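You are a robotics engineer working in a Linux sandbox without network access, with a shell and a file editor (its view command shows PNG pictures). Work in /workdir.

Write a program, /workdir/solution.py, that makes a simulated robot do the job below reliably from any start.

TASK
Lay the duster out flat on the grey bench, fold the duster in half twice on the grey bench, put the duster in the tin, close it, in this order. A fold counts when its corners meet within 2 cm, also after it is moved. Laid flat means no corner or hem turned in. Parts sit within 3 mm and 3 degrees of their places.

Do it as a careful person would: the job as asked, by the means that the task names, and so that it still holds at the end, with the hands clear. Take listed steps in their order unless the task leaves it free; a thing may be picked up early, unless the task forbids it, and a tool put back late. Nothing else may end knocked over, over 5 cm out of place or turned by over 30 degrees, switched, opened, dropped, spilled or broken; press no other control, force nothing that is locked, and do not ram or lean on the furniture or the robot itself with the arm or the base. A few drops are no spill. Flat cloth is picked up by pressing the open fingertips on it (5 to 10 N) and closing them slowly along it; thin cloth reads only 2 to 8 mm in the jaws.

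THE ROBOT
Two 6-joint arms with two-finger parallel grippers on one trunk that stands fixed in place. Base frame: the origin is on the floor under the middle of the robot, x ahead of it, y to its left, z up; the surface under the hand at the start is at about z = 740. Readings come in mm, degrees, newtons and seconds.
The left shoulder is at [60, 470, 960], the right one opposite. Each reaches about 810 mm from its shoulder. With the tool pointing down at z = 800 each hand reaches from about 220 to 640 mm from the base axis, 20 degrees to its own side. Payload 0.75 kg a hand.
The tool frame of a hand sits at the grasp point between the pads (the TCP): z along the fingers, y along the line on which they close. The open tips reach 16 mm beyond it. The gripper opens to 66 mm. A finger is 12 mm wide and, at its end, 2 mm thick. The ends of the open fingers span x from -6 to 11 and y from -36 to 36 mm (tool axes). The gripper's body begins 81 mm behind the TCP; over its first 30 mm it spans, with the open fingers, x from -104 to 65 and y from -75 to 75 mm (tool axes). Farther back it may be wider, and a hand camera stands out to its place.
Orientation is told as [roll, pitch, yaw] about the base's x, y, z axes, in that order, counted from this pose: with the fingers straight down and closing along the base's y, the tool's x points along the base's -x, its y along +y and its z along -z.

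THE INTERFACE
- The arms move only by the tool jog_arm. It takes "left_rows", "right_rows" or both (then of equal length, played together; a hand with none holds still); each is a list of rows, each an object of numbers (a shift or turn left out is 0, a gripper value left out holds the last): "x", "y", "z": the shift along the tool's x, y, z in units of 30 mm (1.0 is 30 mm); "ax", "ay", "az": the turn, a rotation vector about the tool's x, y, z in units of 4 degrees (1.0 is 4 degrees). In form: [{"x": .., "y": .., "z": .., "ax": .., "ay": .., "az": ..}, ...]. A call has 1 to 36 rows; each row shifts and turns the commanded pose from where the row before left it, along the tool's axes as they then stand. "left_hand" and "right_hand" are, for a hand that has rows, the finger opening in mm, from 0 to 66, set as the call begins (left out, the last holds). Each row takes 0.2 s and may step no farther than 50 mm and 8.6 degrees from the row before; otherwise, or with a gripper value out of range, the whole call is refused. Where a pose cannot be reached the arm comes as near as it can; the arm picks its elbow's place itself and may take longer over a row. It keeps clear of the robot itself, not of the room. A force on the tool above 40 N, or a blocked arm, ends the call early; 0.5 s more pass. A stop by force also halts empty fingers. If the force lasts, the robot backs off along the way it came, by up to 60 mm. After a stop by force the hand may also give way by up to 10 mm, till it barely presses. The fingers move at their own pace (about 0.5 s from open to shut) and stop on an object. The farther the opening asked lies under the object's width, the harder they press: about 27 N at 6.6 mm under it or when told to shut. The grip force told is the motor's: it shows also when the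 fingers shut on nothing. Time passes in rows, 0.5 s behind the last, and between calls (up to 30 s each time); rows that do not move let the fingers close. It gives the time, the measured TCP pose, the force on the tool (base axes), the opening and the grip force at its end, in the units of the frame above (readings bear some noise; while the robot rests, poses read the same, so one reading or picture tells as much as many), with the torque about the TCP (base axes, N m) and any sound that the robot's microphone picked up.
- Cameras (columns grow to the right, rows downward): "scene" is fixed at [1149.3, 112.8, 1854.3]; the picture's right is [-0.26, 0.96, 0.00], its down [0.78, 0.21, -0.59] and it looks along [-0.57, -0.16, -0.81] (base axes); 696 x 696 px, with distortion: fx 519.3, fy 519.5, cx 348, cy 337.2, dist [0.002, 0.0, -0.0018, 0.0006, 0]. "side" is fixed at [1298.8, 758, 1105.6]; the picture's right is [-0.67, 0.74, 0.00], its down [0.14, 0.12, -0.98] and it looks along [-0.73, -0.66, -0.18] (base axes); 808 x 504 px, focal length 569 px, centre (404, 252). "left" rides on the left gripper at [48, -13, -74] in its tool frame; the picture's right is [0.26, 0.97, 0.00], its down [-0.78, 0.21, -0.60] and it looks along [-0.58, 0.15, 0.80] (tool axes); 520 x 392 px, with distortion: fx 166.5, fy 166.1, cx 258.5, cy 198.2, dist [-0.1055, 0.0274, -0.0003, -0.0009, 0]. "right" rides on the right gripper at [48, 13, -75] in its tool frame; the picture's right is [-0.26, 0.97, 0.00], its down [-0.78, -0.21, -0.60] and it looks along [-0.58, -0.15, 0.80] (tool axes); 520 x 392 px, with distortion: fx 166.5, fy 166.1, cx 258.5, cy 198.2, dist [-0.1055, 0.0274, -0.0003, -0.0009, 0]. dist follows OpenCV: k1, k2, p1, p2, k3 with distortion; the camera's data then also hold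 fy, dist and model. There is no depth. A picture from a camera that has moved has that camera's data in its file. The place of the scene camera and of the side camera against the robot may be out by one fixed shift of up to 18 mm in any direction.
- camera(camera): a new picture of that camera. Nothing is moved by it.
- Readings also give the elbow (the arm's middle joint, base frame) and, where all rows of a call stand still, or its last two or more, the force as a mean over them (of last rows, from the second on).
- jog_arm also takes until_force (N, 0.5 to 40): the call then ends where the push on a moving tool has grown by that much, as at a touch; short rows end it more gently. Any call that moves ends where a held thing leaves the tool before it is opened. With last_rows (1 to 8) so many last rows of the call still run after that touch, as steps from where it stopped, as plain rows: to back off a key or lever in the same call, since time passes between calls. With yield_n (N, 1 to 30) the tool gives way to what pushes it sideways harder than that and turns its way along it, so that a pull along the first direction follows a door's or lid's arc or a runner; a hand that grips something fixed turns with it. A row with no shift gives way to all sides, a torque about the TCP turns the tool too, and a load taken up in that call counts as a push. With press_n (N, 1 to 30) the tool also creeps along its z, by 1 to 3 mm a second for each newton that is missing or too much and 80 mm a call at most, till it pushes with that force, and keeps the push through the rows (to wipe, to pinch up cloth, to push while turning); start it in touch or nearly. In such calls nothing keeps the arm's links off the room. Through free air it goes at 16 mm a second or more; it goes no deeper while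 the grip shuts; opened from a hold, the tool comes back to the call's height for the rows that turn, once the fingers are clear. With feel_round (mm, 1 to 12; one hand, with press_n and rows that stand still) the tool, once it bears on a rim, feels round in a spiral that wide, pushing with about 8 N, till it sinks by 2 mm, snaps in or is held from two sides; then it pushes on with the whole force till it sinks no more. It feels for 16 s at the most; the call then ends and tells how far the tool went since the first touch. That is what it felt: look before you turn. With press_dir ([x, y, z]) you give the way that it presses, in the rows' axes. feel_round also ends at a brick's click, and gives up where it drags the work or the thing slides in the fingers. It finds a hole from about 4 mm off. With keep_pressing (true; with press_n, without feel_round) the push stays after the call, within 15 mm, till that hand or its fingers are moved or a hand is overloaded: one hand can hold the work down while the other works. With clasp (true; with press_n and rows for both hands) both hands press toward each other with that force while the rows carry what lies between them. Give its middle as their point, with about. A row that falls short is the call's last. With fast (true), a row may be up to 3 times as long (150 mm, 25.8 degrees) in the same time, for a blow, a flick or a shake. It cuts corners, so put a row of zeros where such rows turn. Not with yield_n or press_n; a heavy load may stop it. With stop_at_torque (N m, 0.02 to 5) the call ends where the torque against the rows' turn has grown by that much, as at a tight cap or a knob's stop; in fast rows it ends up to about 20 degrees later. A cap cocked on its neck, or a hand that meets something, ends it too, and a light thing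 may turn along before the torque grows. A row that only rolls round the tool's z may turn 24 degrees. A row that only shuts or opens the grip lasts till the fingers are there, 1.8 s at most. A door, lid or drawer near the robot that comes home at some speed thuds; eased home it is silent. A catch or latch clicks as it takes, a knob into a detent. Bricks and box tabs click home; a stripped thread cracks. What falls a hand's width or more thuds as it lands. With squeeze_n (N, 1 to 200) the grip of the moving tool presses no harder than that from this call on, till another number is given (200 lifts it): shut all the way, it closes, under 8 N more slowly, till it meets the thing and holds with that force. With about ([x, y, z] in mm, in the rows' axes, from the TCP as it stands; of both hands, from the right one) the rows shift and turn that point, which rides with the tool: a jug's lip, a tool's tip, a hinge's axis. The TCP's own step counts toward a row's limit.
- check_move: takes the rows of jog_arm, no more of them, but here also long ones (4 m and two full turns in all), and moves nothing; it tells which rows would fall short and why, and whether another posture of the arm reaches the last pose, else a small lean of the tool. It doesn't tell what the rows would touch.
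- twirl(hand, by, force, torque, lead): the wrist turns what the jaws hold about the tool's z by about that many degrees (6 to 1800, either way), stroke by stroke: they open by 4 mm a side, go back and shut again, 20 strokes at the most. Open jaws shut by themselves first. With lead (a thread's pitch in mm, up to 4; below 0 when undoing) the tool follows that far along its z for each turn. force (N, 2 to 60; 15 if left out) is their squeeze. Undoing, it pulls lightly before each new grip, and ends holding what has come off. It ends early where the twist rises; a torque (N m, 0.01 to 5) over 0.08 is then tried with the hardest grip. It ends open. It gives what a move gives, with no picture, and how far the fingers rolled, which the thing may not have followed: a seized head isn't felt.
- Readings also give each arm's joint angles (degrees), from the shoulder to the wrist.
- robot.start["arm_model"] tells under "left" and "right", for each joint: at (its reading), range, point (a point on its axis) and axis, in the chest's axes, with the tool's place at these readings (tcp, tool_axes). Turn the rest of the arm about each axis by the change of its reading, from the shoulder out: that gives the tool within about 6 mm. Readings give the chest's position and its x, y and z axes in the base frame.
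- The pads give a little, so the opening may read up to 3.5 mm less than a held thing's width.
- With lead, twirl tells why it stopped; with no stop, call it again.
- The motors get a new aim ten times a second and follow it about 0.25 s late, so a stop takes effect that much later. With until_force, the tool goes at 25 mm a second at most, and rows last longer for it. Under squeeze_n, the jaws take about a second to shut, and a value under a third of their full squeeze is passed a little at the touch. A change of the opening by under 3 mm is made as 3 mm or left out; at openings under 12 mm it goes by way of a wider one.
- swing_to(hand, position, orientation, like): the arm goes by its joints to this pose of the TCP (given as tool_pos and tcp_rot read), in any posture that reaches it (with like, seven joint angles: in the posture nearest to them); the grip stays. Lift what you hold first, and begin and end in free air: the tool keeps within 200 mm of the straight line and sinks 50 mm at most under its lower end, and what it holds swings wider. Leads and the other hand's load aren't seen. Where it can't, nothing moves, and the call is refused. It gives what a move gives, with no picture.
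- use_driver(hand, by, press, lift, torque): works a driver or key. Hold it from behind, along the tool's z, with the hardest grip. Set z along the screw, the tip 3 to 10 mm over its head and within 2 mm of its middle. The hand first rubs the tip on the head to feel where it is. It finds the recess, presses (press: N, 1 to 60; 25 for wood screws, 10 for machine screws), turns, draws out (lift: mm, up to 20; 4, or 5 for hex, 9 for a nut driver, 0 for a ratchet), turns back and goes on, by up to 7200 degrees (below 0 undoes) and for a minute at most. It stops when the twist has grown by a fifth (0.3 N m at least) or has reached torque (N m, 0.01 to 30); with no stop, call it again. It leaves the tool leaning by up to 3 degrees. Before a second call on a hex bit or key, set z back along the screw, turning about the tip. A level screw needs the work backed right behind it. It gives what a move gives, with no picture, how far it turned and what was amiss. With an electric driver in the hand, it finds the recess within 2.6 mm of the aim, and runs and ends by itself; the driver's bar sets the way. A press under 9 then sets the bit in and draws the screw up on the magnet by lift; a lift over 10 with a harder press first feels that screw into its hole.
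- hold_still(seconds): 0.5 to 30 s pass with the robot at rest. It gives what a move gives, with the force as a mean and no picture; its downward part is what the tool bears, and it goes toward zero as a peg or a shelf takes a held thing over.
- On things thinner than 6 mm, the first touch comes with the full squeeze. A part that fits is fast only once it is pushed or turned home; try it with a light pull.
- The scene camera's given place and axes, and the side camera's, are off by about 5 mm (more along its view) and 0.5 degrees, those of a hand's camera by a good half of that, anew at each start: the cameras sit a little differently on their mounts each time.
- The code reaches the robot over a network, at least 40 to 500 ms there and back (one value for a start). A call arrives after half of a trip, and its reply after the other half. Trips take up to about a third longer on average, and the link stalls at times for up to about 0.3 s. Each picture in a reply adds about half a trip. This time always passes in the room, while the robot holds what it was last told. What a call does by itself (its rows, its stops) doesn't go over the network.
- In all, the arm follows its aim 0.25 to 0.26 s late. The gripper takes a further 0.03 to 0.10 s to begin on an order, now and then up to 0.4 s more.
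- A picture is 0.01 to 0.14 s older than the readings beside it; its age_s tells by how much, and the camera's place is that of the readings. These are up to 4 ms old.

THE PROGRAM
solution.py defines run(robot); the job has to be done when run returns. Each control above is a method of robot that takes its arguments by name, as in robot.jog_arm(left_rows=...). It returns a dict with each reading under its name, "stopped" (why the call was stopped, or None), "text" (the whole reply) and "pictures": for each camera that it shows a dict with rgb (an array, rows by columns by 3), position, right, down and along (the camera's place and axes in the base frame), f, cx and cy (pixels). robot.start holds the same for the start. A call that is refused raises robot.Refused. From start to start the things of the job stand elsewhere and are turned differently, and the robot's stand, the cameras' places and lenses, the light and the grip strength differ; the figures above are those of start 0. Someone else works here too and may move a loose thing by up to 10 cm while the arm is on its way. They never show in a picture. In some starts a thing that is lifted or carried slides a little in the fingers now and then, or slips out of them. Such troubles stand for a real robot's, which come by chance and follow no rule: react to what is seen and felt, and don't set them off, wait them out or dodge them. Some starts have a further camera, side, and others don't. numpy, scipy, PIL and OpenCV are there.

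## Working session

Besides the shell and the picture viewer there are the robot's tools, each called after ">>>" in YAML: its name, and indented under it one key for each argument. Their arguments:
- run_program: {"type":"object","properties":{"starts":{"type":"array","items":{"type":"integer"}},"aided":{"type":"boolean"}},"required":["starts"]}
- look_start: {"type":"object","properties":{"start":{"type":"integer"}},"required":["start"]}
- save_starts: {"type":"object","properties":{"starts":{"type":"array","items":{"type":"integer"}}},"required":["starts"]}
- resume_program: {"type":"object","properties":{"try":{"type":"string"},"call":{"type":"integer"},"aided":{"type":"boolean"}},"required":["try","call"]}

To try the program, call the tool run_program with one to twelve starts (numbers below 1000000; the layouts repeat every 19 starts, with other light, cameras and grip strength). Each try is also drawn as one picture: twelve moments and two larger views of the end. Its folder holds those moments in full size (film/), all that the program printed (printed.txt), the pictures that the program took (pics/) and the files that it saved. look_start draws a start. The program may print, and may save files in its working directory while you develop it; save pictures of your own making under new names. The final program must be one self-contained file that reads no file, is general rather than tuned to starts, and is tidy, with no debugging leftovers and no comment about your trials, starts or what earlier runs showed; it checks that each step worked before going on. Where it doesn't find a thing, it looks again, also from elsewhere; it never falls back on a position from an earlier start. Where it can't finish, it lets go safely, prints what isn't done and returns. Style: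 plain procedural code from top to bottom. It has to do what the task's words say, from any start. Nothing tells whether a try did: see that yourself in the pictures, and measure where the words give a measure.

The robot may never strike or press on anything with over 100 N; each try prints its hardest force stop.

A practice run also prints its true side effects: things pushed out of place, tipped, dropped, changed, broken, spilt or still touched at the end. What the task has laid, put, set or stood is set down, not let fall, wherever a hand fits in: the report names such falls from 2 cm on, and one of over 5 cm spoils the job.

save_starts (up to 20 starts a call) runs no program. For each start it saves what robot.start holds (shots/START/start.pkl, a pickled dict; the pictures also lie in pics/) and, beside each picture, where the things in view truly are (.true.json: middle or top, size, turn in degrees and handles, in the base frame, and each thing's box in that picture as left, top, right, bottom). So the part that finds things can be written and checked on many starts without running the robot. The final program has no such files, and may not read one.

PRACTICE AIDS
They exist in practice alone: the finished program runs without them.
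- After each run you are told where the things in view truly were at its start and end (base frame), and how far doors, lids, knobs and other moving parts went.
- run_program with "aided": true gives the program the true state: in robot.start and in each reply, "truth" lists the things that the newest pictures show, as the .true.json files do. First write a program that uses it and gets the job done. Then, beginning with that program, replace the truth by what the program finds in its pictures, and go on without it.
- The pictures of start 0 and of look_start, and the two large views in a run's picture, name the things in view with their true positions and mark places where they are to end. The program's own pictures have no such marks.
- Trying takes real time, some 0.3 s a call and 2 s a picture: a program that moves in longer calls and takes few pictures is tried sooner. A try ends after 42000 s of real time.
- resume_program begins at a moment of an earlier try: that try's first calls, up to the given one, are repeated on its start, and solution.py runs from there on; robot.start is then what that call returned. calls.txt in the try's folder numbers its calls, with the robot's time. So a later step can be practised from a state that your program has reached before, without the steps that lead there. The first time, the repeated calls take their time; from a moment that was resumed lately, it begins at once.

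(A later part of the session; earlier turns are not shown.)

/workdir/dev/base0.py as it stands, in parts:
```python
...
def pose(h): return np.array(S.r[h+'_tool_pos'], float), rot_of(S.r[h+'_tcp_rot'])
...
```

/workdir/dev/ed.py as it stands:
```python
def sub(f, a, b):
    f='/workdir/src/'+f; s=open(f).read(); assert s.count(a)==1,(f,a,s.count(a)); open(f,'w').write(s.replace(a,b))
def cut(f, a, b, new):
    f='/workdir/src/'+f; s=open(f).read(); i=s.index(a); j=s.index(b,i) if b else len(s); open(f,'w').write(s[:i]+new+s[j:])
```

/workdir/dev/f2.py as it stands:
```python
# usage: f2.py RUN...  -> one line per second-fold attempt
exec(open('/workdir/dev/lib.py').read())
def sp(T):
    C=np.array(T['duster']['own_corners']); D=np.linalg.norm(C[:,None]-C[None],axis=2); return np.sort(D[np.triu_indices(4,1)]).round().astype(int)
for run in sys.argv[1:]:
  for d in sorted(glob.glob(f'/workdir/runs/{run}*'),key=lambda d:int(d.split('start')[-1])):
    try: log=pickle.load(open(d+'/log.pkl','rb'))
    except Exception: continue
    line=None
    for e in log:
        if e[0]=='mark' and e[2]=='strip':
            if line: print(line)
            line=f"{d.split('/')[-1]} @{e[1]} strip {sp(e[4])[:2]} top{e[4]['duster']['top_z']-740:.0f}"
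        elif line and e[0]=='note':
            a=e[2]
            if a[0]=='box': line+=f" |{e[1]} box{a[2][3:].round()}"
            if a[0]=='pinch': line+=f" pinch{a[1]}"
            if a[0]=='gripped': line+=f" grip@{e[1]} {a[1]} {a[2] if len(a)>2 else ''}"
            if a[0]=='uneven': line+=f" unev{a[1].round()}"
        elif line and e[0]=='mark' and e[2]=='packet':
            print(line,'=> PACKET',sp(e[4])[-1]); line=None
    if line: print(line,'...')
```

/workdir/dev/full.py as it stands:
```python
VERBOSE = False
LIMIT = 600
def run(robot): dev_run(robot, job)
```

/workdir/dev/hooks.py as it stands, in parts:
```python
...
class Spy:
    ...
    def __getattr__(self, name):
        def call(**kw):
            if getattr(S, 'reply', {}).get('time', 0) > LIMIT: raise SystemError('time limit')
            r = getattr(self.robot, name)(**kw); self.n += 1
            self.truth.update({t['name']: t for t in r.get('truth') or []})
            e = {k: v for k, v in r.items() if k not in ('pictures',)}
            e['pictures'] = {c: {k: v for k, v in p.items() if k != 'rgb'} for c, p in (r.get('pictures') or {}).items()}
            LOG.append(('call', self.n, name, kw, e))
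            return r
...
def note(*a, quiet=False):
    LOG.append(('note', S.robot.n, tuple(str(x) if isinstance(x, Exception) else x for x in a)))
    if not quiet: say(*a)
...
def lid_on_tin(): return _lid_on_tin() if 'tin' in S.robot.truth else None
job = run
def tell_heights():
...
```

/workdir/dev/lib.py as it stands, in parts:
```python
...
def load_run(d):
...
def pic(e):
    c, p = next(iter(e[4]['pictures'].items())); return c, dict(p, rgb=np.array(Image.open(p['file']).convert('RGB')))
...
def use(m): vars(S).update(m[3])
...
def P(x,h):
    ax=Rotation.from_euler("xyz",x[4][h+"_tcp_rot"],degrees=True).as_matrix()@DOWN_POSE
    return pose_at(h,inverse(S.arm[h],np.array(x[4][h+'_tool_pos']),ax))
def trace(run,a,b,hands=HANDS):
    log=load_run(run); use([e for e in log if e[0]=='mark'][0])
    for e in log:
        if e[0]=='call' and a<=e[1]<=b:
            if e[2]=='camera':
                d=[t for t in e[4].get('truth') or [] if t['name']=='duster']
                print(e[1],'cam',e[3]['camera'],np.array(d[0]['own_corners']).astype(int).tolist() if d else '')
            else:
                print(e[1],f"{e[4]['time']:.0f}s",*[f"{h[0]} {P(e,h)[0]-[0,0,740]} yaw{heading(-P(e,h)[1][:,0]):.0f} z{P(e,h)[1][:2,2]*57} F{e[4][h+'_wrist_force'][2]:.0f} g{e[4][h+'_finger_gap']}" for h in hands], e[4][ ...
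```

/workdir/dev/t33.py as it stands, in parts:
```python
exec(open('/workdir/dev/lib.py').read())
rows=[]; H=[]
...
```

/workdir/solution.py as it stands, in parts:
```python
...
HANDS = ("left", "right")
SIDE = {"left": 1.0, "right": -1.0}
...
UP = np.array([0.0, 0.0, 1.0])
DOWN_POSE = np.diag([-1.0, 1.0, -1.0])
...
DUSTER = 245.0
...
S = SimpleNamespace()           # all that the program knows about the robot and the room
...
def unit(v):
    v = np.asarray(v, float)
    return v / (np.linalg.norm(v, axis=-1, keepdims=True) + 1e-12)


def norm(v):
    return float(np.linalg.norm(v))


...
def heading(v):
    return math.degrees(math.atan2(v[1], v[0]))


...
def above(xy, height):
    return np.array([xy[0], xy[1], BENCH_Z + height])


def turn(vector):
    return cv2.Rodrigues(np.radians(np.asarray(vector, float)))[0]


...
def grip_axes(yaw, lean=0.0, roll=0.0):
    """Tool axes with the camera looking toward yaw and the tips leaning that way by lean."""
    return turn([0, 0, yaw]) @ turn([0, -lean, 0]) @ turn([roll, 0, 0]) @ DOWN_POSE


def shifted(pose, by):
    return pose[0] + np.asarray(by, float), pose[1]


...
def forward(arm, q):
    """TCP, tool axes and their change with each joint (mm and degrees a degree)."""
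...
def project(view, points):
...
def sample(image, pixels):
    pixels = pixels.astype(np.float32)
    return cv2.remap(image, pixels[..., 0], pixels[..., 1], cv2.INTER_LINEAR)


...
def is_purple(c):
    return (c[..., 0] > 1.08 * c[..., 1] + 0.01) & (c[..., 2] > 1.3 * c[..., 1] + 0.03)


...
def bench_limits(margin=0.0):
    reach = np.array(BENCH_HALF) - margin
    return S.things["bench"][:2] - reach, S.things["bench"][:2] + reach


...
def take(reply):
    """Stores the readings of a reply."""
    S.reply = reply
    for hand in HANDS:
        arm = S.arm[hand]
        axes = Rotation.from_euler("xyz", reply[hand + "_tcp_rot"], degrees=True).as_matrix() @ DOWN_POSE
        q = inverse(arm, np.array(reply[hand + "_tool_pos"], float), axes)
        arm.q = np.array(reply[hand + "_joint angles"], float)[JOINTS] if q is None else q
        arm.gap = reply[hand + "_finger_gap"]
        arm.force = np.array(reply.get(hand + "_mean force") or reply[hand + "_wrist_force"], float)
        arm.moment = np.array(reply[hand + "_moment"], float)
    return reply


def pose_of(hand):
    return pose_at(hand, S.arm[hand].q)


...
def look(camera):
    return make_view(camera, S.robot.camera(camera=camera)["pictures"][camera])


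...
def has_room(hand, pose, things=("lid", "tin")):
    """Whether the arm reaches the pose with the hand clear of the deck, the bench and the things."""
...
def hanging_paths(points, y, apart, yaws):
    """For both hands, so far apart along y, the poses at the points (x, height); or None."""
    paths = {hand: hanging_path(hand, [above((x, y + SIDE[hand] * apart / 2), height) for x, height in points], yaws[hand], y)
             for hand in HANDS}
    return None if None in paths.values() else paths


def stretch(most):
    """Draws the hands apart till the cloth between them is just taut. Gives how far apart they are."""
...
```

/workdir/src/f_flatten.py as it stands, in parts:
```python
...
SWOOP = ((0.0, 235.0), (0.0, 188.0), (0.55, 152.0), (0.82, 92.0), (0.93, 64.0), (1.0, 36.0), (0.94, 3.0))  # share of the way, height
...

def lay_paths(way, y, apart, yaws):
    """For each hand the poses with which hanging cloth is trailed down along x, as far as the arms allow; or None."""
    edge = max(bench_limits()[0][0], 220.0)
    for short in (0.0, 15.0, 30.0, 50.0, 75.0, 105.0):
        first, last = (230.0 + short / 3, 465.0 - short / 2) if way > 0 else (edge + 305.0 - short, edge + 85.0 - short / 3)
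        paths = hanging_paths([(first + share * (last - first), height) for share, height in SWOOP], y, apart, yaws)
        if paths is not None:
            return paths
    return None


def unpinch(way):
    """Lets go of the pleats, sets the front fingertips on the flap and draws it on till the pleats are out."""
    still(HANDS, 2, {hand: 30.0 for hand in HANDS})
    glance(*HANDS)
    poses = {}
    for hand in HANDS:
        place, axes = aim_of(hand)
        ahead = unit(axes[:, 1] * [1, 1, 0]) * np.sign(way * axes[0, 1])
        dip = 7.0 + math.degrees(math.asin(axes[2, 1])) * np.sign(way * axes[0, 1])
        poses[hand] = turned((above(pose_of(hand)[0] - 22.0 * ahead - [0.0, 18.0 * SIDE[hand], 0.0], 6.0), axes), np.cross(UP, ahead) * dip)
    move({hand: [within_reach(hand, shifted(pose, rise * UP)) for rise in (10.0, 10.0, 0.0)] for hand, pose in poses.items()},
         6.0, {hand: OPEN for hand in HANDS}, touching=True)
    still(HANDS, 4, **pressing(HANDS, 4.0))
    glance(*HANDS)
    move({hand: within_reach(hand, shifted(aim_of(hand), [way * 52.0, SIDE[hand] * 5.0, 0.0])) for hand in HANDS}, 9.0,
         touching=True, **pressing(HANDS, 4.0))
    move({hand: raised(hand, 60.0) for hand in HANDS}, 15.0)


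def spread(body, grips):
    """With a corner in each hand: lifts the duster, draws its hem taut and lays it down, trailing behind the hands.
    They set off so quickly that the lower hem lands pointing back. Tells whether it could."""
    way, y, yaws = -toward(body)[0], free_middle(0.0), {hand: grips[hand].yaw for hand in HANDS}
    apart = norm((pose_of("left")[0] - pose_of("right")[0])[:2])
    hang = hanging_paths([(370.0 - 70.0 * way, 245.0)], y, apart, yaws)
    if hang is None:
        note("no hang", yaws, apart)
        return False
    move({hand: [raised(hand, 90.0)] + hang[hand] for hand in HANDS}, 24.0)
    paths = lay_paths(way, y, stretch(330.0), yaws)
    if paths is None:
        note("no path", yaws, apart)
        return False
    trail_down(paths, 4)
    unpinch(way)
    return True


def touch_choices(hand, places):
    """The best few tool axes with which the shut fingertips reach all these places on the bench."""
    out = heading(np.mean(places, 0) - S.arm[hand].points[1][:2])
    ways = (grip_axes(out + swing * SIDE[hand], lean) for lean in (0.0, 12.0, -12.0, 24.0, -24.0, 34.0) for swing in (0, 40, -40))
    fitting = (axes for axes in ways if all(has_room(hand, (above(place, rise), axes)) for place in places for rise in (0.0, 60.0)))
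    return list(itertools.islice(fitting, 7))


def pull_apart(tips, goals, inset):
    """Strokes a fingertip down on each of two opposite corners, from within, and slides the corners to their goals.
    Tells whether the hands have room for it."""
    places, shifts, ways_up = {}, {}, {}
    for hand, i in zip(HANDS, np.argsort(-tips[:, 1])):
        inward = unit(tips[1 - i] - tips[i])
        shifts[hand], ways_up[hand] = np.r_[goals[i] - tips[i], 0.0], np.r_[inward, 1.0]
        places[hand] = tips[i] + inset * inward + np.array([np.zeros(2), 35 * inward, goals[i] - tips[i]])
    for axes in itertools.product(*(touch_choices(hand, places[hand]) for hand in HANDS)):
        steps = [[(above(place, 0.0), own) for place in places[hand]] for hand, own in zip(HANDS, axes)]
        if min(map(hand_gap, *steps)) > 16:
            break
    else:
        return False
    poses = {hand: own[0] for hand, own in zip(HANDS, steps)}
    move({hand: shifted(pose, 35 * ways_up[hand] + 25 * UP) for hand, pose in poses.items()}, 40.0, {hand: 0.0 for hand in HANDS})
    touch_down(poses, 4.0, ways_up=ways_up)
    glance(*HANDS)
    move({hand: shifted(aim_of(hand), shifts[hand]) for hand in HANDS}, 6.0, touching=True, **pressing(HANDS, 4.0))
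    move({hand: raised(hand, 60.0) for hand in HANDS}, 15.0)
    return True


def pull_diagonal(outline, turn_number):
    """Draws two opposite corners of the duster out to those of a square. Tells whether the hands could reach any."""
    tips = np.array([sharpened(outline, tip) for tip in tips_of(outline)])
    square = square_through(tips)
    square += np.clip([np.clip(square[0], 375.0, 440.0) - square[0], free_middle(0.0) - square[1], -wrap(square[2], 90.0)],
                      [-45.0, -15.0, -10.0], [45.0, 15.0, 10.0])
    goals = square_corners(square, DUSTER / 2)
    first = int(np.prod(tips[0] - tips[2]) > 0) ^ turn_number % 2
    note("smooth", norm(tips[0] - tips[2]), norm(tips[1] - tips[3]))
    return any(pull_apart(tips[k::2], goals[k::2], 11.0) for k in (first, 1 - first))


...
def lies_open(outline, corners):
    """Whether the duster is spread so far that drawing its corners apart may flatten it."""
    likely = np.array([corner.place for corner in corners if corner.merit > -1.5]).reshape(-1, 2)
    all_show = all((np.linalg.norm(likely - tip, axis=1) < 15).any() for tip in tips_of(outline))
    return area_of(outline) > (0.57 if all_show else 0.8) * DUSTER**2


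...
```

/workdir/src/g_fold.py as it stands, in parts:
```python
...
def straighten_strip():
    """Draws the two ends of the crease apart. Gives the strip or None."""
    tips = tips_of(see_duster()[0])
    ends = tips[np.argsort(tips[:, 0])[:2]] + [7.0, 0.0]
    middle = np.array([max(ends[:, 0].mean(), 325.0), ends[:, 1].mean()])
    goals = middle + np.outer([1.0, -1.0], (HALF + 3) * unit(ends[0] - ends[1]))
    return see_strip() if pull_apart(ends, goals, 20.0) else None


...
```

```bash
cd /workdir; python3 - <<'EOF'
exec(open('/workdir/dev/ed.py').read())
cut('f_flatten.py','def lay_paths','def unpinch','''def hanging_length():
    """How far the cloth hangs down from the hands, as the scene camera shows it."""
    view, left, right = look("scene"), pose_of("left")[0], pose_of("right")[0]
    drop, share = np.meshgrid(np.arange(0.0, 240.0, 2.0), np.linspace(-0.2, 1.2, 150), indexing="ij")
    sheet = right + share[..., None] * (left - right) - drop[..., None] * UP
    shows = is_purple(sample(view.image, project(view, sheet))).sum(1) > 4
    return drop[shows, 0].max() if shows.any() else DUSTER


def lay_paths(way, y, apart, yaws, length):
    """For each hand the poses with which cloth that hangs so long is trailed down along x, as far as the arms allow; or None."""
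    edge, scale = max(bench_limits()[0][0], 220.0), np.clip((length - 24.0) / (SWOOP[1][1] - 36.0), 0.35, 1.0)
    heights = [min(height, 36.0 + scale * (height - 36.0)) for _, height in SWOOP]
    for short in (0.0, 15.0, 30.0, 50.0, 75.0, 105.0):
        first, last = (230.0 + short / 3, 465.0 - short / 2) if way > 0 else (edge + 305.0 - short, edge + 85.0 - short / 3)
        paths = hanging_paths(list(zip((first + share * (last - first) for share, _ in SWOOP), heights)), y, apart, yaws)
        if paths is not None:
            return paths
    return None


''')
sub('f_flatten.py','    paths = lay_paths(way, y, stretch(330.0), yaws)\n','    apart, length = stretch(330.0), hanging_length()\n    note("length", length)\n    paths = lay_paths(way, y, apart, yaws, length)\n')
sub('f_flatten.py','corner.merit > -1.5]','corner.merit > -2.5]')
sub('f_flatten.py','(0.57 if all_show else 0.8)','(0.54 if all_show else 0.79)')
EOF
sed -i 's/^LIMIT = .*/LIMIT = 640/' dev/full.py; dev/build.sh dev/full.py; python3 dev/names.py solution.py; sed -n '/^def spread/,/^def touch_choices/p' src/f_flatten.py; sed -n '/^def put_down/,/^def clear_lid/p' src/h_lid.py
cat > dev/smoke.py <<'EOF'
# runs the whole program against a robot that follows its rows exactly and shows the pictures of an earlier try
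exec(open('/workdir/dev/lib.py').read()); exec(open('/workdir/dev/hooks.py').read().replace('job = run','job=run'))
run_,n,what=sys.argv[1],int(sys.argv[2]),sys.argv[3]
log=load_run(run_); m=[e for e in log if e[0]=='mark' and e[1]<=n][-1]; use(m)
calls=[e for e in log if e[0]=='call' and e[1]>n]
class Fake:
    n=0; truth=m[4]; Refused=KeyError; start={}
    def __init__(s):
        s.pics={}; s.gap={h:66. for h in HANDS}; s.pose={h:forward(S.arm[h],S.arm[h].q)[:2] for h in HANDS}
        for e in calls:
            if e[2]=='camera': s.pics.setdefault(e[3]['camera'],[]).append(e)
    def camera(s,camera):
        L=s.pics[camera]; e=L.pop(0) if len(L)>1 else L[0]; return {'pictures':{camera:pic(e)[1]}}
    def jog_arm(s,**k):
        s.n+=1; r={'stopped':None,'time':float(s.n)}
        for h in HANDS:
            p,a=s.pose[h]
            assert len(k.get(h+'_rows',[0]))in range(1,37)
            for row in k.get(h+'_rows',[]):
                d=np.array([row.get(c,0) for c in 'xyz'])*30; t=np.array([row.get(c,0) for c in('ax','ay','az')])*4
                f=3 if k.get('fast') else 1; assert norm(d)<=50*f and norm(t)<=8.6*f
                p,a=p+a@d,a@turn(t)
            s.pose[h]=p,a; s.gap[h]=max(k.get(h+'_hand',s.gap[h]),float(sys.argv[4]) if len(sys.argv)>4 else 2.4)
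            r.update({h+'_tool_pos':p,h+'_tcp_rot':Rotation.from_matrix(a@DOWN_POSE.T).as_euler('xyz',degrees=True),h+'_finger_gap':s.gap[h],h+'_wrist_force':[0,0,0],h+'_moment':[0.2,0.1,0],h+'_joint angles':[0]*7})
        if s.n>int(sys.argv[5]) if len(sys.argv)>5 else s.n>80: raise SystemExit('enough calls')
        return r
S.robot=Fake(); S.reply={'time':0.0}; t=time.time(); print(eval(what),S.robot.n,'calls',round(time.time()-t,1),'s')
EOF
python3 dev/smoke.py 038_start2 232 "put_lid_on()" 29; python3 dev/smoke.py 038_start2 138 "fold_again(see_strip())"; python3 dev/smoke.py 038_start2 30 "lay_flat()" 2.4 120;  python3 dev/smoke.py 038_start4 250 "straighten_strip()"
```

```text
BUILD OK
def spread(body, grips):
    """With a corner in each hand: lifts the duster, draws its hem taut and lays it down, trailing behind the hands.
    They set off so quickly that the lower hem lands pointing back. Tells whether it could."""
    way, y, yaws = -toward(body)[0], free_middle(0.0), {hand: grips[hand].yaw for hand in HANDS}
    apart = norm((pose_of("left")[0] - pose_of("right")[0])[:2])
    hang = hanging_paths([(370.0 - 70.0 * way, 245.0)], y, apart, yaws)
    if hang is None:
        note("no hang", yaws, apart)
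        return False
    move({hand: [raised(hand, 90.0)] + hang[hand] for hand in HANDS}, 24.0)
    apart, length = stretch(330.0), hanging_length()
    note("length", length)
    paths = lay_paths(way, y, apart, yaws, length)
    if paths is None:
        note("no path", yaws, apart)
        return False
    trail_down(paths, 4)
    unpinch(way)
    return True


def touch_choices(hand, places):
def put_down(hand, pose):
    """Carries the lid across to over this pose of the hand, lowers it to the bench and lets go."""
    if holds_knob(hand):
        move({hand: [(np.r_[pose[0][:2], aim_of(hand)[0][2]], pose[1]), shifted(pose, 6 * UP)]}, 25.0)
        move({hand: shifted(pose, -1.5 * UP)}, 3.0)
    let_go([hand])


def move_lid(hand, goal, lift=0.0):
    """Carries the lid, low over the bench, to a place on it. Tells whether it then lies there."""
    hold = pick_lid(hand, goal, lift)
    if hold:
        pose, lid, spin = hold
        move({hand: shifted(pose, 18 * UP)}, 25.0)
        put_down(hand, shifted(carried(pose, lid, np.r_[goal[:2], lid[2] + spin]), -lift * UP))
    else:
        let_go([hand])
    park()
    locate("lid")
    note("lid moved", bool(hold), S.things["lid"][:2] - goal[:2])
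    return norm((S.things["lid"] - goal)[:2]) < 25


def clear_lid():
[3 3s] closely right lid [-0.7 -0.5  0.5] 4 [-2.3 -1.1  1.1 -0.1]
[3 3s] tin again [-0.5  3.8 -0.1] 40
False 5 calls 0.6 s
[0 0s] SEE [121 123] stray 12 area 0.25 | open 0.51 [  5   6 240 244 246 250] top 11
None 0 calls 1.1 s
[1 1s] SEE [247 156] stray 49 area 0.55 | open 0.43 [113 115 118 158 187 264] top 43
[1 1s] pair 180.0 r c3/7 l c0/11
[41 41s] taut 331.8
[41 41s] length 238.0
[50 50s] SEE [179 239] stray 13 area 0.73 | open 0.43 [113 115 118 158 187 264] top 43
[50 50s] smooth 304.8 290.6
[59 59s] SEE [225 243] stray 15 area 0.92 | open 0.43 [113 115 118 158 187 264] top 43
[59 59s] smooth 335.1 315.4
[68 68s] SEE [240 242] stray 6 area 1.01 | open 0.43 [113 115 118 158 187 264] top 43
[438.4  -3.1   0.5 240.1 241.7] 68 calls 8.1 s
[1 1s] SEE [129 207] stray 21 area 0.44 | open 0.54 [  5   6 243 244 247 248] top 9
None 1 calls 1.1 s
```

```bash
cd /workdir; python3 - <<'EOF'
exec(open('/workdir/dev/ed.py').read())
cut('f_flatten.py','def touch_choices','    poses = {hand: own[0]','''def touch_choices(hand, places):
    """The tool axes with which the shut fingertips reach all these places on the bench: (cost, a pose for each place)."""
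    out, choices = heading(np.mean(places, 0) - S.arm[hand].points[1][:2]), []
    for lean, swing in itertools.product((0.0, 12.0, -12.0, 24.0, -24.0, 34.0), (0.0, 40.0, -40.0)):
        poses = [(above(place, 0.0), grip_axes(out + swing * SIDE[hand], lean)) for place in places]
        if all(has_room(hand, shifted(pose, rise * UP)) for pose in poses for rise in (0.0, 60.0)):
            choices.append((abs(lean) + abs(swing) / 8, poses))
    return choices


def pull_apart(tips, goals, inset, slant):
    """Strokes a fingertip down on each of two opposite corners, slanting from within, and slides the corners to their goals.
    Tells whether the hands have room for it."""
    choices, shifts, ways_up = [], {}, {}
    for hand, i in zip(HANDS, np.argsort(-tips[:, 1])):
        inward = unit(tips[1 - i] - tips[i])
        shifts[hand], ways_up[hand] = np.r_[goals[i] - tips[i], 0.0], np.r_[slant * inward, 1.0]
        choices.append(touch_choices(hand, tips[i] + inset * inward + [np.zeros(2), 35 * slant * inward, goals[i] - tips[i]]))
    pairs = [(a + b, left[0], right[0]) for (a, left), (b, right) in itertools.product(*choices) if min(map(hand_gap, left, right)) > 16]
    if not pairs:
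        return False
''')
sub('f_flatten.py','    poses = {hand: own[0] for hand, own in zip(HANDS, steps)}\n','    poses = dict(zip(HANDS, min(pairs, key=lambda pair: pair[0])[1:]))\n')
sub('f_flatten.py','goals[k::2], 11.0)','goals[k::2], 11.0, 1.0)')
sub('g_fold.py','pull_apart(ends, goals, 20.0)','pull_apart(ends, goals, 18.0, 0.2)')
EOF
dev/build.sh dev/full.py; python3 dev/names.py solution.py; python3 dev/smoke.py 038_start4 250 "straighten_strip()"; python3 dev/smoke.py 038_start9 338 "straighten_strip()"; python3 dev/smoke.py 038_start2 137 "fold_again(see_strip())"; python3 dev/smoke.py 038_start2 242 "set_lid('right',(pose_of('right'),S.things['lid'].copy(),10.))" 29;  python3 dev/smoke.py 038_start2 122 "fold_once(box_round(see_duster()[0])[0])"
```

```text
BUILD OK
[1 1s] SEE [129 207] stray 21 area 0.44 | open 0.54 [  5   6 243 244 247 248] top 9
[16 16s] SEE [120 242] stray 11 area 0.51 | open 0.54 [  5   6 243 244 247 248] top 9
[376.2  27.    9.5 119.8 242.4] 16 calls 2.5 s
[1 1s] SEE [121 189] stray 13 area 0.40 | open 0.51 [ 10  16 237 246 248 257] top 20
[16 16s] SEE [126 232] stray 18 area 0.49 | open 0.51 [ 10  16 237 246 248 257] top 20
[349.7  54.7  17.1 125.6 232.3] 16 calls 3.0 s
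[1 1s] SEE [121 243] stray 14 area 0.52 | open 0.8 [196 199 242 248 311 320] top 33
[22 22s] gripped 2.4 [196 199 242 248 311 320]
[22 22s] uneven [-0.1  2.4] [161.7 166.8]
[28 28s] SEE [121 123] stray 12 area 0.26 | open 0.8 [196 199 242 248 311 320] top 33
[28 28s] packet [127.3 126.1] 0.92
[293.3 164.9  98.  122.9 121. ] 28 calls 3.0 s
False 1 calls 0.0 s
[1 1s] SEE [121 243] stray 14 area 0.52 | open 0.98 [241 245 246 247 344 349] top 9
None 2 calls 1.9 s
```

>>> run_program:
  starts: [19,20,21,22,23,24,25,26,27,28,29,30]
  aided: true

```text
start 19: the program ran to its end; ended at 640 s after 476 calls; force stops 0; side effects: lens cloth is still touched; picture: runs/039_start19/film.png
truly, at the start (base frame, mm): duster middle [447.0, -36.0, 756.0], its own corners [[350.0, 13.0, 746.0], [440.0, -22.0, 741.0], [552.0, -108.0, 741.0], [541.0, -14.0, 741.0]], 34% lying open; grey bench top [530.0, -40.0, 740.0], turned -90.0 degrees; box top [498.0, -421.0, 744.0], turned 51.0 degrees; tin middle [498.0, -421.0, 762.0], turned 51.0 degrees; blue lid middle [447.0, 227.0, 757.0], turned -44.0 degrees
truly, at the end (base frame, mm): duster middle [327.0, 24.0, 750.0], its own corners [[283.0, -74.0, 741.0], [236.0, 64.0, 741.0], [373.0, 151.0, 741.0], [398.0, -75.0, 741.0]], 53% lying open; grey bench top [530.0, -40.0, 740.0], turned -90.0 degrees; box top [498.0, -421.0, 744.0], turned 51.0 degrees; tin middle [498.0, -421.0, 762.0], turned 51.0 degrees; blue lid middle [443.0, 432.0, 757.0], turned 1.0 degrees
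time limit
wall 5138

start 20: the program ran to its end; ended at 641 s after 370 calls; force stops 0; side effects: none; picture: runs/039_start20/film.png
truly, at the start (base frame, mm): duster middle [345.0, 72.0, 756.0], its own corners [[364.0, 211.0, 741.0], [345.0, 92.0, 741.0], [376.0, -70.0, 741.0], [310.0, 93.0, 775.0]], 33% lying open; grey bench top [480.0, 60.0, 740.0], turned -90.0 degrees; box top [355.0, -218.0, 744.0], turned -82.0 degrees; tin middle [355.0, -218.0, 762.0], turned -82.0 degrees; blue lid middle [442.0, 387.0, 757.0], turned -81.0 degrees
truly, at the end (base frame, mm): duster middle [375.0, 52.0, 743.0], its own corners [[411.0, 176.0, 741.0], [431.0, -65.0, 741.0], [426.0, -62.0, 742.0], [411.0, 174.0, 742.0]], 48% lying open; grey bench top [480.0, 60.0, 740.0], turned -90.0 degrees; box top [355.0, -218.0, 744.0], turned -82.0 degrees; tin middle [355.0, -218.0, 762.0], turned -82.0 degrees; blue lid middle [438.0, 429.0, 757.0], turned -90.0 degrees
time limit
wall 5050

start 21: the program ran to its end; ended at 522 s after 377 calls; force stops 0; side effects: none; picture: runs/039_start21/film.png
truly, at the start (base frame, mm): duster middle [359.0, -28.0, 753.0], its own corners [[325.0, 112.0, 746.0], [345.0, 1.0, 741.0], [438.0, -127.0, 741.0], [462.0, -15.0, 742.0]], 43% lying open; grey bench top [480.0, 10.0, 740.0], turned -90.0 degrees; box top [409.0, -307.0, 744.0], turned 125.0 degrees; tin middle [409.0, -307.0, 762.0], turned 125.0 degrees; blue lid middle [428.0, 247.0, 757.0], turned -46.0 degrees
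truly, at the end (base frame, mm): duster middle [409.0, -311.0, 747.0], its own corners [[426.0, -232.0, 747.0], [423.0, -231.0, 746.0], [426.0, -235.0, 745.0], [427.0, -235.0, 745.0]], 28% lying open; grey bench top [480.0, 10.0, 740.0], turned -90.0 degrees; box top [409.0, -308.0, 744.0], turned 125.0 degrees; tin middle [409.0, -308.0, 762.0], turned 125.0 degrees; blue lid middle [409.0, -308.0, 796.0], turned -55.0 degrees
wall 3604

start 22: the program ran to its end; ended at 642 s after 476 calls; force stops 0; side effects: lens cloth is still touched; picture: runs/039_start22/film.png
truly, at the start (base frame, mm): duster middle [409.0, 22.0, 753.0], its own corners [[375.0, 162.0, 746.0], [395.0, 51.0, 741.0], [488.0, -77.0, 741.0], [512.0, 35.0, 742.0]], 43% lying open; grey bench top [530.0, 60.0, 740.0], turned -90.0 degrees; box top [430.0, -221.0, 744.0], turned 4.0 degrees; tin middle [430.0, -221.0, 762.0], turned 4.0 degrees; blue lid middle [444.0, 279.0, 757.0], turned 154.0 degrees
truly, at the end (base frame, mm): duster middle [475.0, 28.0, 748.0], its own corners [[431.0, 141.0, 746.0], [394.0, 44.0, 740.0], [549.0, -71.0, 754.0], [476.0, 69.0, 740.0]], 37% lying open; grey bench top [530.0, 60.0, 740.0], turned -90.0 degrees; box top [430.0, -221.0, 744.0], turned 4.0 degrees; tin middle [430.0, -221.0, 762.0], turned 4.0 degrees; blue lid middle [440.0, 432.0, 757.0], turned -179.0 degrees; polishing holder leaflet middle [739.0, -190.0, 508.0], turned -90.0 degrees
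time limit
wall 5101

start 23: the program ran to its end; ended at 641 s after 492 calls; force stops 0; side effects: lens cloth is still touched; picture: runs/039_start23/film.png
truly, at the start (base frame, mm): duster middle [338.0, -73.0, 756.0], its own corners [[251.0, 5.0, 763.0], [324.0, -58.0, 741.0], [410.0, -187.0, 741.0], [437.0, -69.0, 741.0]], 35% lying open; grey bench top [530.0, -40.0, 740.0], turned -90.0 degrees; box top [466.0, -358.0, 744.0], turned -152.0 degrees; tin middle [466.0, -358.0, 762.0], turned -152.0 degrees; blue lid middle [467.0, 207.0, 757.0], turned 161.0 degrees
truly, at the end (base frame, mm): duster middle [417.0, 44.0, 755.0], its own corners [[463.0, 170.0, 742.0], [463.0, 167.0, 741.0], [468.0, -78.0, 741.0], [472.0, -77.0, 741.0]], 45% lying open; grey bench top [530.0, -40.0, 740.0], turned -90.0 degrees; box top [466.0, -358.0, 744.0], turned -152.0 degrees; tin middle [466.0, -358.0, 762.0], turned -152.0 degrees; blue lid middle [460.0, 424.0, 757.0], turned 180.0 degrees
time limit
wall 5042

start 24: the program ran to its end; ended at 641 s after 483 calls; force stops 0; side effects: lens cloth is still touched; picture: runs/039_start24/film.png
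truly, at the start (base frame, mm): duster middle [448.0, 43.0, 756.0], its own corners [[451.0, 182.0, 741.0], [457.0, 78.0, 741.0], [494.0, -96.0, 741.0], [403.0, 54.0, 765.0]], 31% lying open; grey bench top [580.0, 60.0, 740.0], turned -90.0 degrees; box top [511.0, -316.0, 744.0], turned 20.0 degrees; tin middle [511.0, -316.0, 762.0], turned 20.0 degrees; blue lid middle [586.0, 414.0, 757.0], turned 135.0 degrees
truly, at the end (base frame, mm): duster middle [282.0, 272.0, 813.0], its own corners [[337.0, 277.0, 756.0], [345.0, 275.0, 763.0], [334.0, 306.0, 773.0], [324.0, 308.0, 757.0]], 10% lying open; grey bench top [580.0, 60.0, 740.0], turned -90.0 degrees; box top [511.0, -316.0, 744.0], turned 20.0 degrees; tin middle [511.0, -316.0, 762.0], turned 20.0 degrees; blue lid middle [451.0, 430.0, 757.0], turned -178.0 degrees
time limit
wall 5855

start 25: the program ran to its end; ended at 377 s after 245 calls; force stops 0; side effects: none; picture: runs/039_start25/film.png
truly, at the start (base frame, mm): duster middle [318.0, -52.0, 757.0], its own corners [[219.0, 22.0, 763.0], [317.0, -34.0, 741.0], [417.0, -150.0, 741.0], [406.0, -26.0, 741.0]], 33% lying open; grey bench top [530.0, -40.0, 740.0], turned -90.0 degrees; box top [470.0, -388.0, 744.0], turned -26.0 degrees; tin middle [470.0, -388.0, 762.0], turned -26.0 degrees; blue lid middle [432.0, 176.0, 757.0], turned -83.0 degrees
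truly, at the end (base frame, mm): duster middle [459.0, -390.0, 748.0], its own corners [[539.0, -361.0, 745.0], [533.0, -358.0, 745.0], [531.0, -375.0, 745.0], [537.0, -367.0, 747.0]], 29% lying open; grey bench top [530.0, -40.0, 740.0], turned -90.0 degrees; box top [468.0, -390.0, 744.0], turned -26.0 degrees; tin middle [468.0, -390.0, 762.0], turned -26.0 degrees; blue lid middle [470.0, -391.0, 796.0], turned -116.0 degrees
wall 2846

start 26: the program ran to its end; ended at 641 s after 485 calls; force stops 0; side effects: lens cloth is still touched; picture: runs/039_start26/film.png
truly, at the start (base frame, mm): duster middle [361.0, -36.0, 752.0], its own corners [[300.0, 99.0, 741.0], [356.0, -4.0, 741.0], [433.0, -153.0, 741.0], [464.0, -67.0, 741.0]], 42% lying open; grey bench top [480.0, 10.0, 740.0], turned -90.0 degrees; box top [400.0, -286.0, 744.0], turned 97.0 degrees; tin middle [400.0, -286.0, 762.0], turned 97.0 degrees; blue lid middle [297.0, 244.0, 757.0], turned 171.0 degrees
truly, at the end (base frame, mm): duster middle [406.0, 5.0, 741.0], its own corners [[467.0, 125.0, 742.0], [307.0, 129.0, 741.0], [306.0, -118.0, 744.0], [471.0, -113.0, 745.0]], 69% lying open; grey bench top [480.0, 10.0, 740.0], turned -90.0 degrees; box top [400.0, -286.0, 744.0], turned 97.0 degrees; tin middle [400.0, -286.0, 762.0], turned 97.0 degrees; blue lid middle [296.0, 424.0, 757.0], turned 177.0 degrees; polishing holder leaflet middle [689.0, -240.0, 508.0], turned -90.0 degrees; etch cell leaflet middle [689.0, 260.0, 508.0], turned -90.0 degrees
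time limit
wall 4929

start 27: the program ran to its end; ended at 641 s after 426 calls; force stops 0; side effects: lens cloth is still touched; picture: runs/039_start27/film.png
truly, at the start (base frame, mm): duster middle [382.0, -6.0, 754.0], its own corners [[311.0, 94.0, 778.0], [377.0, 20.0, 741.0], [446.0, -96.0, 743.0], [494.0, -4.0, 741.0]], 41% lying open; grey bench top [530.0, 10.0, 740.0], turned -90.0 degrees; box top [366.0, -283.0, 744.0], turned 105.0 degrees; tin middle [366.0, -283.0, 762.0], turned 105.0 degrees; blue lid middle [415.0, 270.0, 757.0], turned 126.0 degrees
truly, at the end (base frame, mm): duster middle [465.0, -47.0, 746.0], its own corners [[478.0, 115.0, 742.0], [529.0, -87.0, 741.0], [384.0, -182.0, 743.0], [498.0, -92.0, 766.0]], 48% lying open; grey bench top [530.0, 10.0, 740.0], turned -90.0 degrees; box top [366.0, -283.0, 744.0], turned 105.0 degrees; tin middle [366.0, -283.0, 762.0], turned 105.0 degrees; blue lid middle [415.0, 427.0, 757.0], turned 180.0 degrees; etch cell leaflet middle [739.0, 260.0, 508.0], turned -90.0 degrees
time limit
wall 4834

start 28: the program ran to its end; ended at 641 s after 409 calls; force stops 0; side effects: none; picture: runs/039_start28/film.png
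truly, at the start (base frame, mm): duster middle [421.0, -62.0, 752.0], its own corners [[322.0, 0.0, 743.0], [413.0, -58.0, 740.0], [526.0, -152.0, 741.0], [513.0, -21.0, 741.0]], 36% lying open; grey bench top [530.0, -40.0, 740.0], turned -90.0 degrees; box top [375.0, -369.0, 744.0], turned -90.0 degrees; tin middle [375.0, -369.0, 762.0], turned -90.0 degrees; blue lid middle [424.0, 225.0, 757.0], turned 33.0 degrees
truly, at the end (base frame, mm): duster middle [485.0, -14.0, 746.0], its own corners [[544.0, 124.0, 741.0], [441.0, 23.0, 741.0], [521.0, -136.0, 741.0], [527.0, -118.0, 742.0]], 41% lying open; grey bench top [530.0, -40.0, 740.0], turned -90.0 degrees; box top [375.0, -369.0, 744.0], turned -90.0 degrees; tin middle [375.0, -369.0, 762.0], turned -90.0 degrees; blue lid middle [424.0, 429.0, 757.0], turned 90.0 degrees; etch cell leaflet middle [739.0, 210.0, 508.0], turned -90.0 degrees
time limit
wall 4818

start 29: the program ran to its end; ended at 641 s after 343 calls; force stops 0; side effects: lens cloth is still touched; picture: runs/039_start29/film.png
truly, at the start (base frame, mm): duster middle [424.0, -12.0, 754.0], its own corners [[335.0, 52.0, 742.0], [423.0, 8.0, 741.0], [515.0, -77.0, 742.0], [535.0, 8.0, 743.0]], 38% lying open; grey bench top [530.0, -40.0, 740.0], turned -90.0 degrees; box top [398.0, -328.0, 744.0], turned -101.0 degrees; tin middle [398.0, -328.0, 762.0], turned -101.0 degrees; blue lid middle [511.0, 324.0, 757.0], turned 135.0 degrees
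truly, at the end (base frame, mm): duster middle [442.0, -47.0, 748.0], its own corners [[419.0, -98.0, 741.0], [544.0, -54.0, 741.0], [459.0, 97.0, 741.0], [338.0, 19.0, 741.0]], 58% lying open; grey bench top [530.0, -40.0, 740.0], turned -90.0 degrees; box top [398.0, -328.0, 744.0], turned -101.0 degrees; tin middle [398.0, -328.0, 762.0], turned -101.0 degrees; blue lid middle [451.0, 428.0, 757.0], turned -180.0 degrees
time limit
wall 4947

start 30: the program ran to its end; ended at 474 s after 289 calls; force stops 0; side effects: none; picture: runs/039_start30/film.png
truly, at the start (base frame, mm): duster middle [369.0, 59.0, 755.0], its own corners [[266.0, 112.0, 746.0], [358.0, 68.0, 741.0], [473.0, -27.0, 741.0], [452.0, 119.0, 741.0]], 38% lying open; grey bench top [530.0, 60.0, 740.0], turned -90.0 degrees; box top [408.0, -233.0, 744.0], turned -91.0 degrees; tin middle [408.0, -233.0, 762.0], turned -91.0 degrees; blue lid middle [515.0, 325.0, 757.0], turned 143.0 degrees
truly, at the end (base frame, mm): duster middle [412.0, -241.0, 751.0], its own corners [[475.0, -189.0, 745.0], [472.0, -196.0, 745.0], [470.0, -212.0, 745.0], [475.0, -191.0, 749.0]], 26% lying open; grey bench top [530.0, 60.0, 740.0], turned -90.0 degrees; box top [408.0, -235.0, 744.0], turned -91.0 degrees; tin middle [408.0, -235.0, 762.0], turned -91.0 degrees; blue lid middle [409.0, -234.0, 796.0], turned 179.0 degrees
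wall 3402
```

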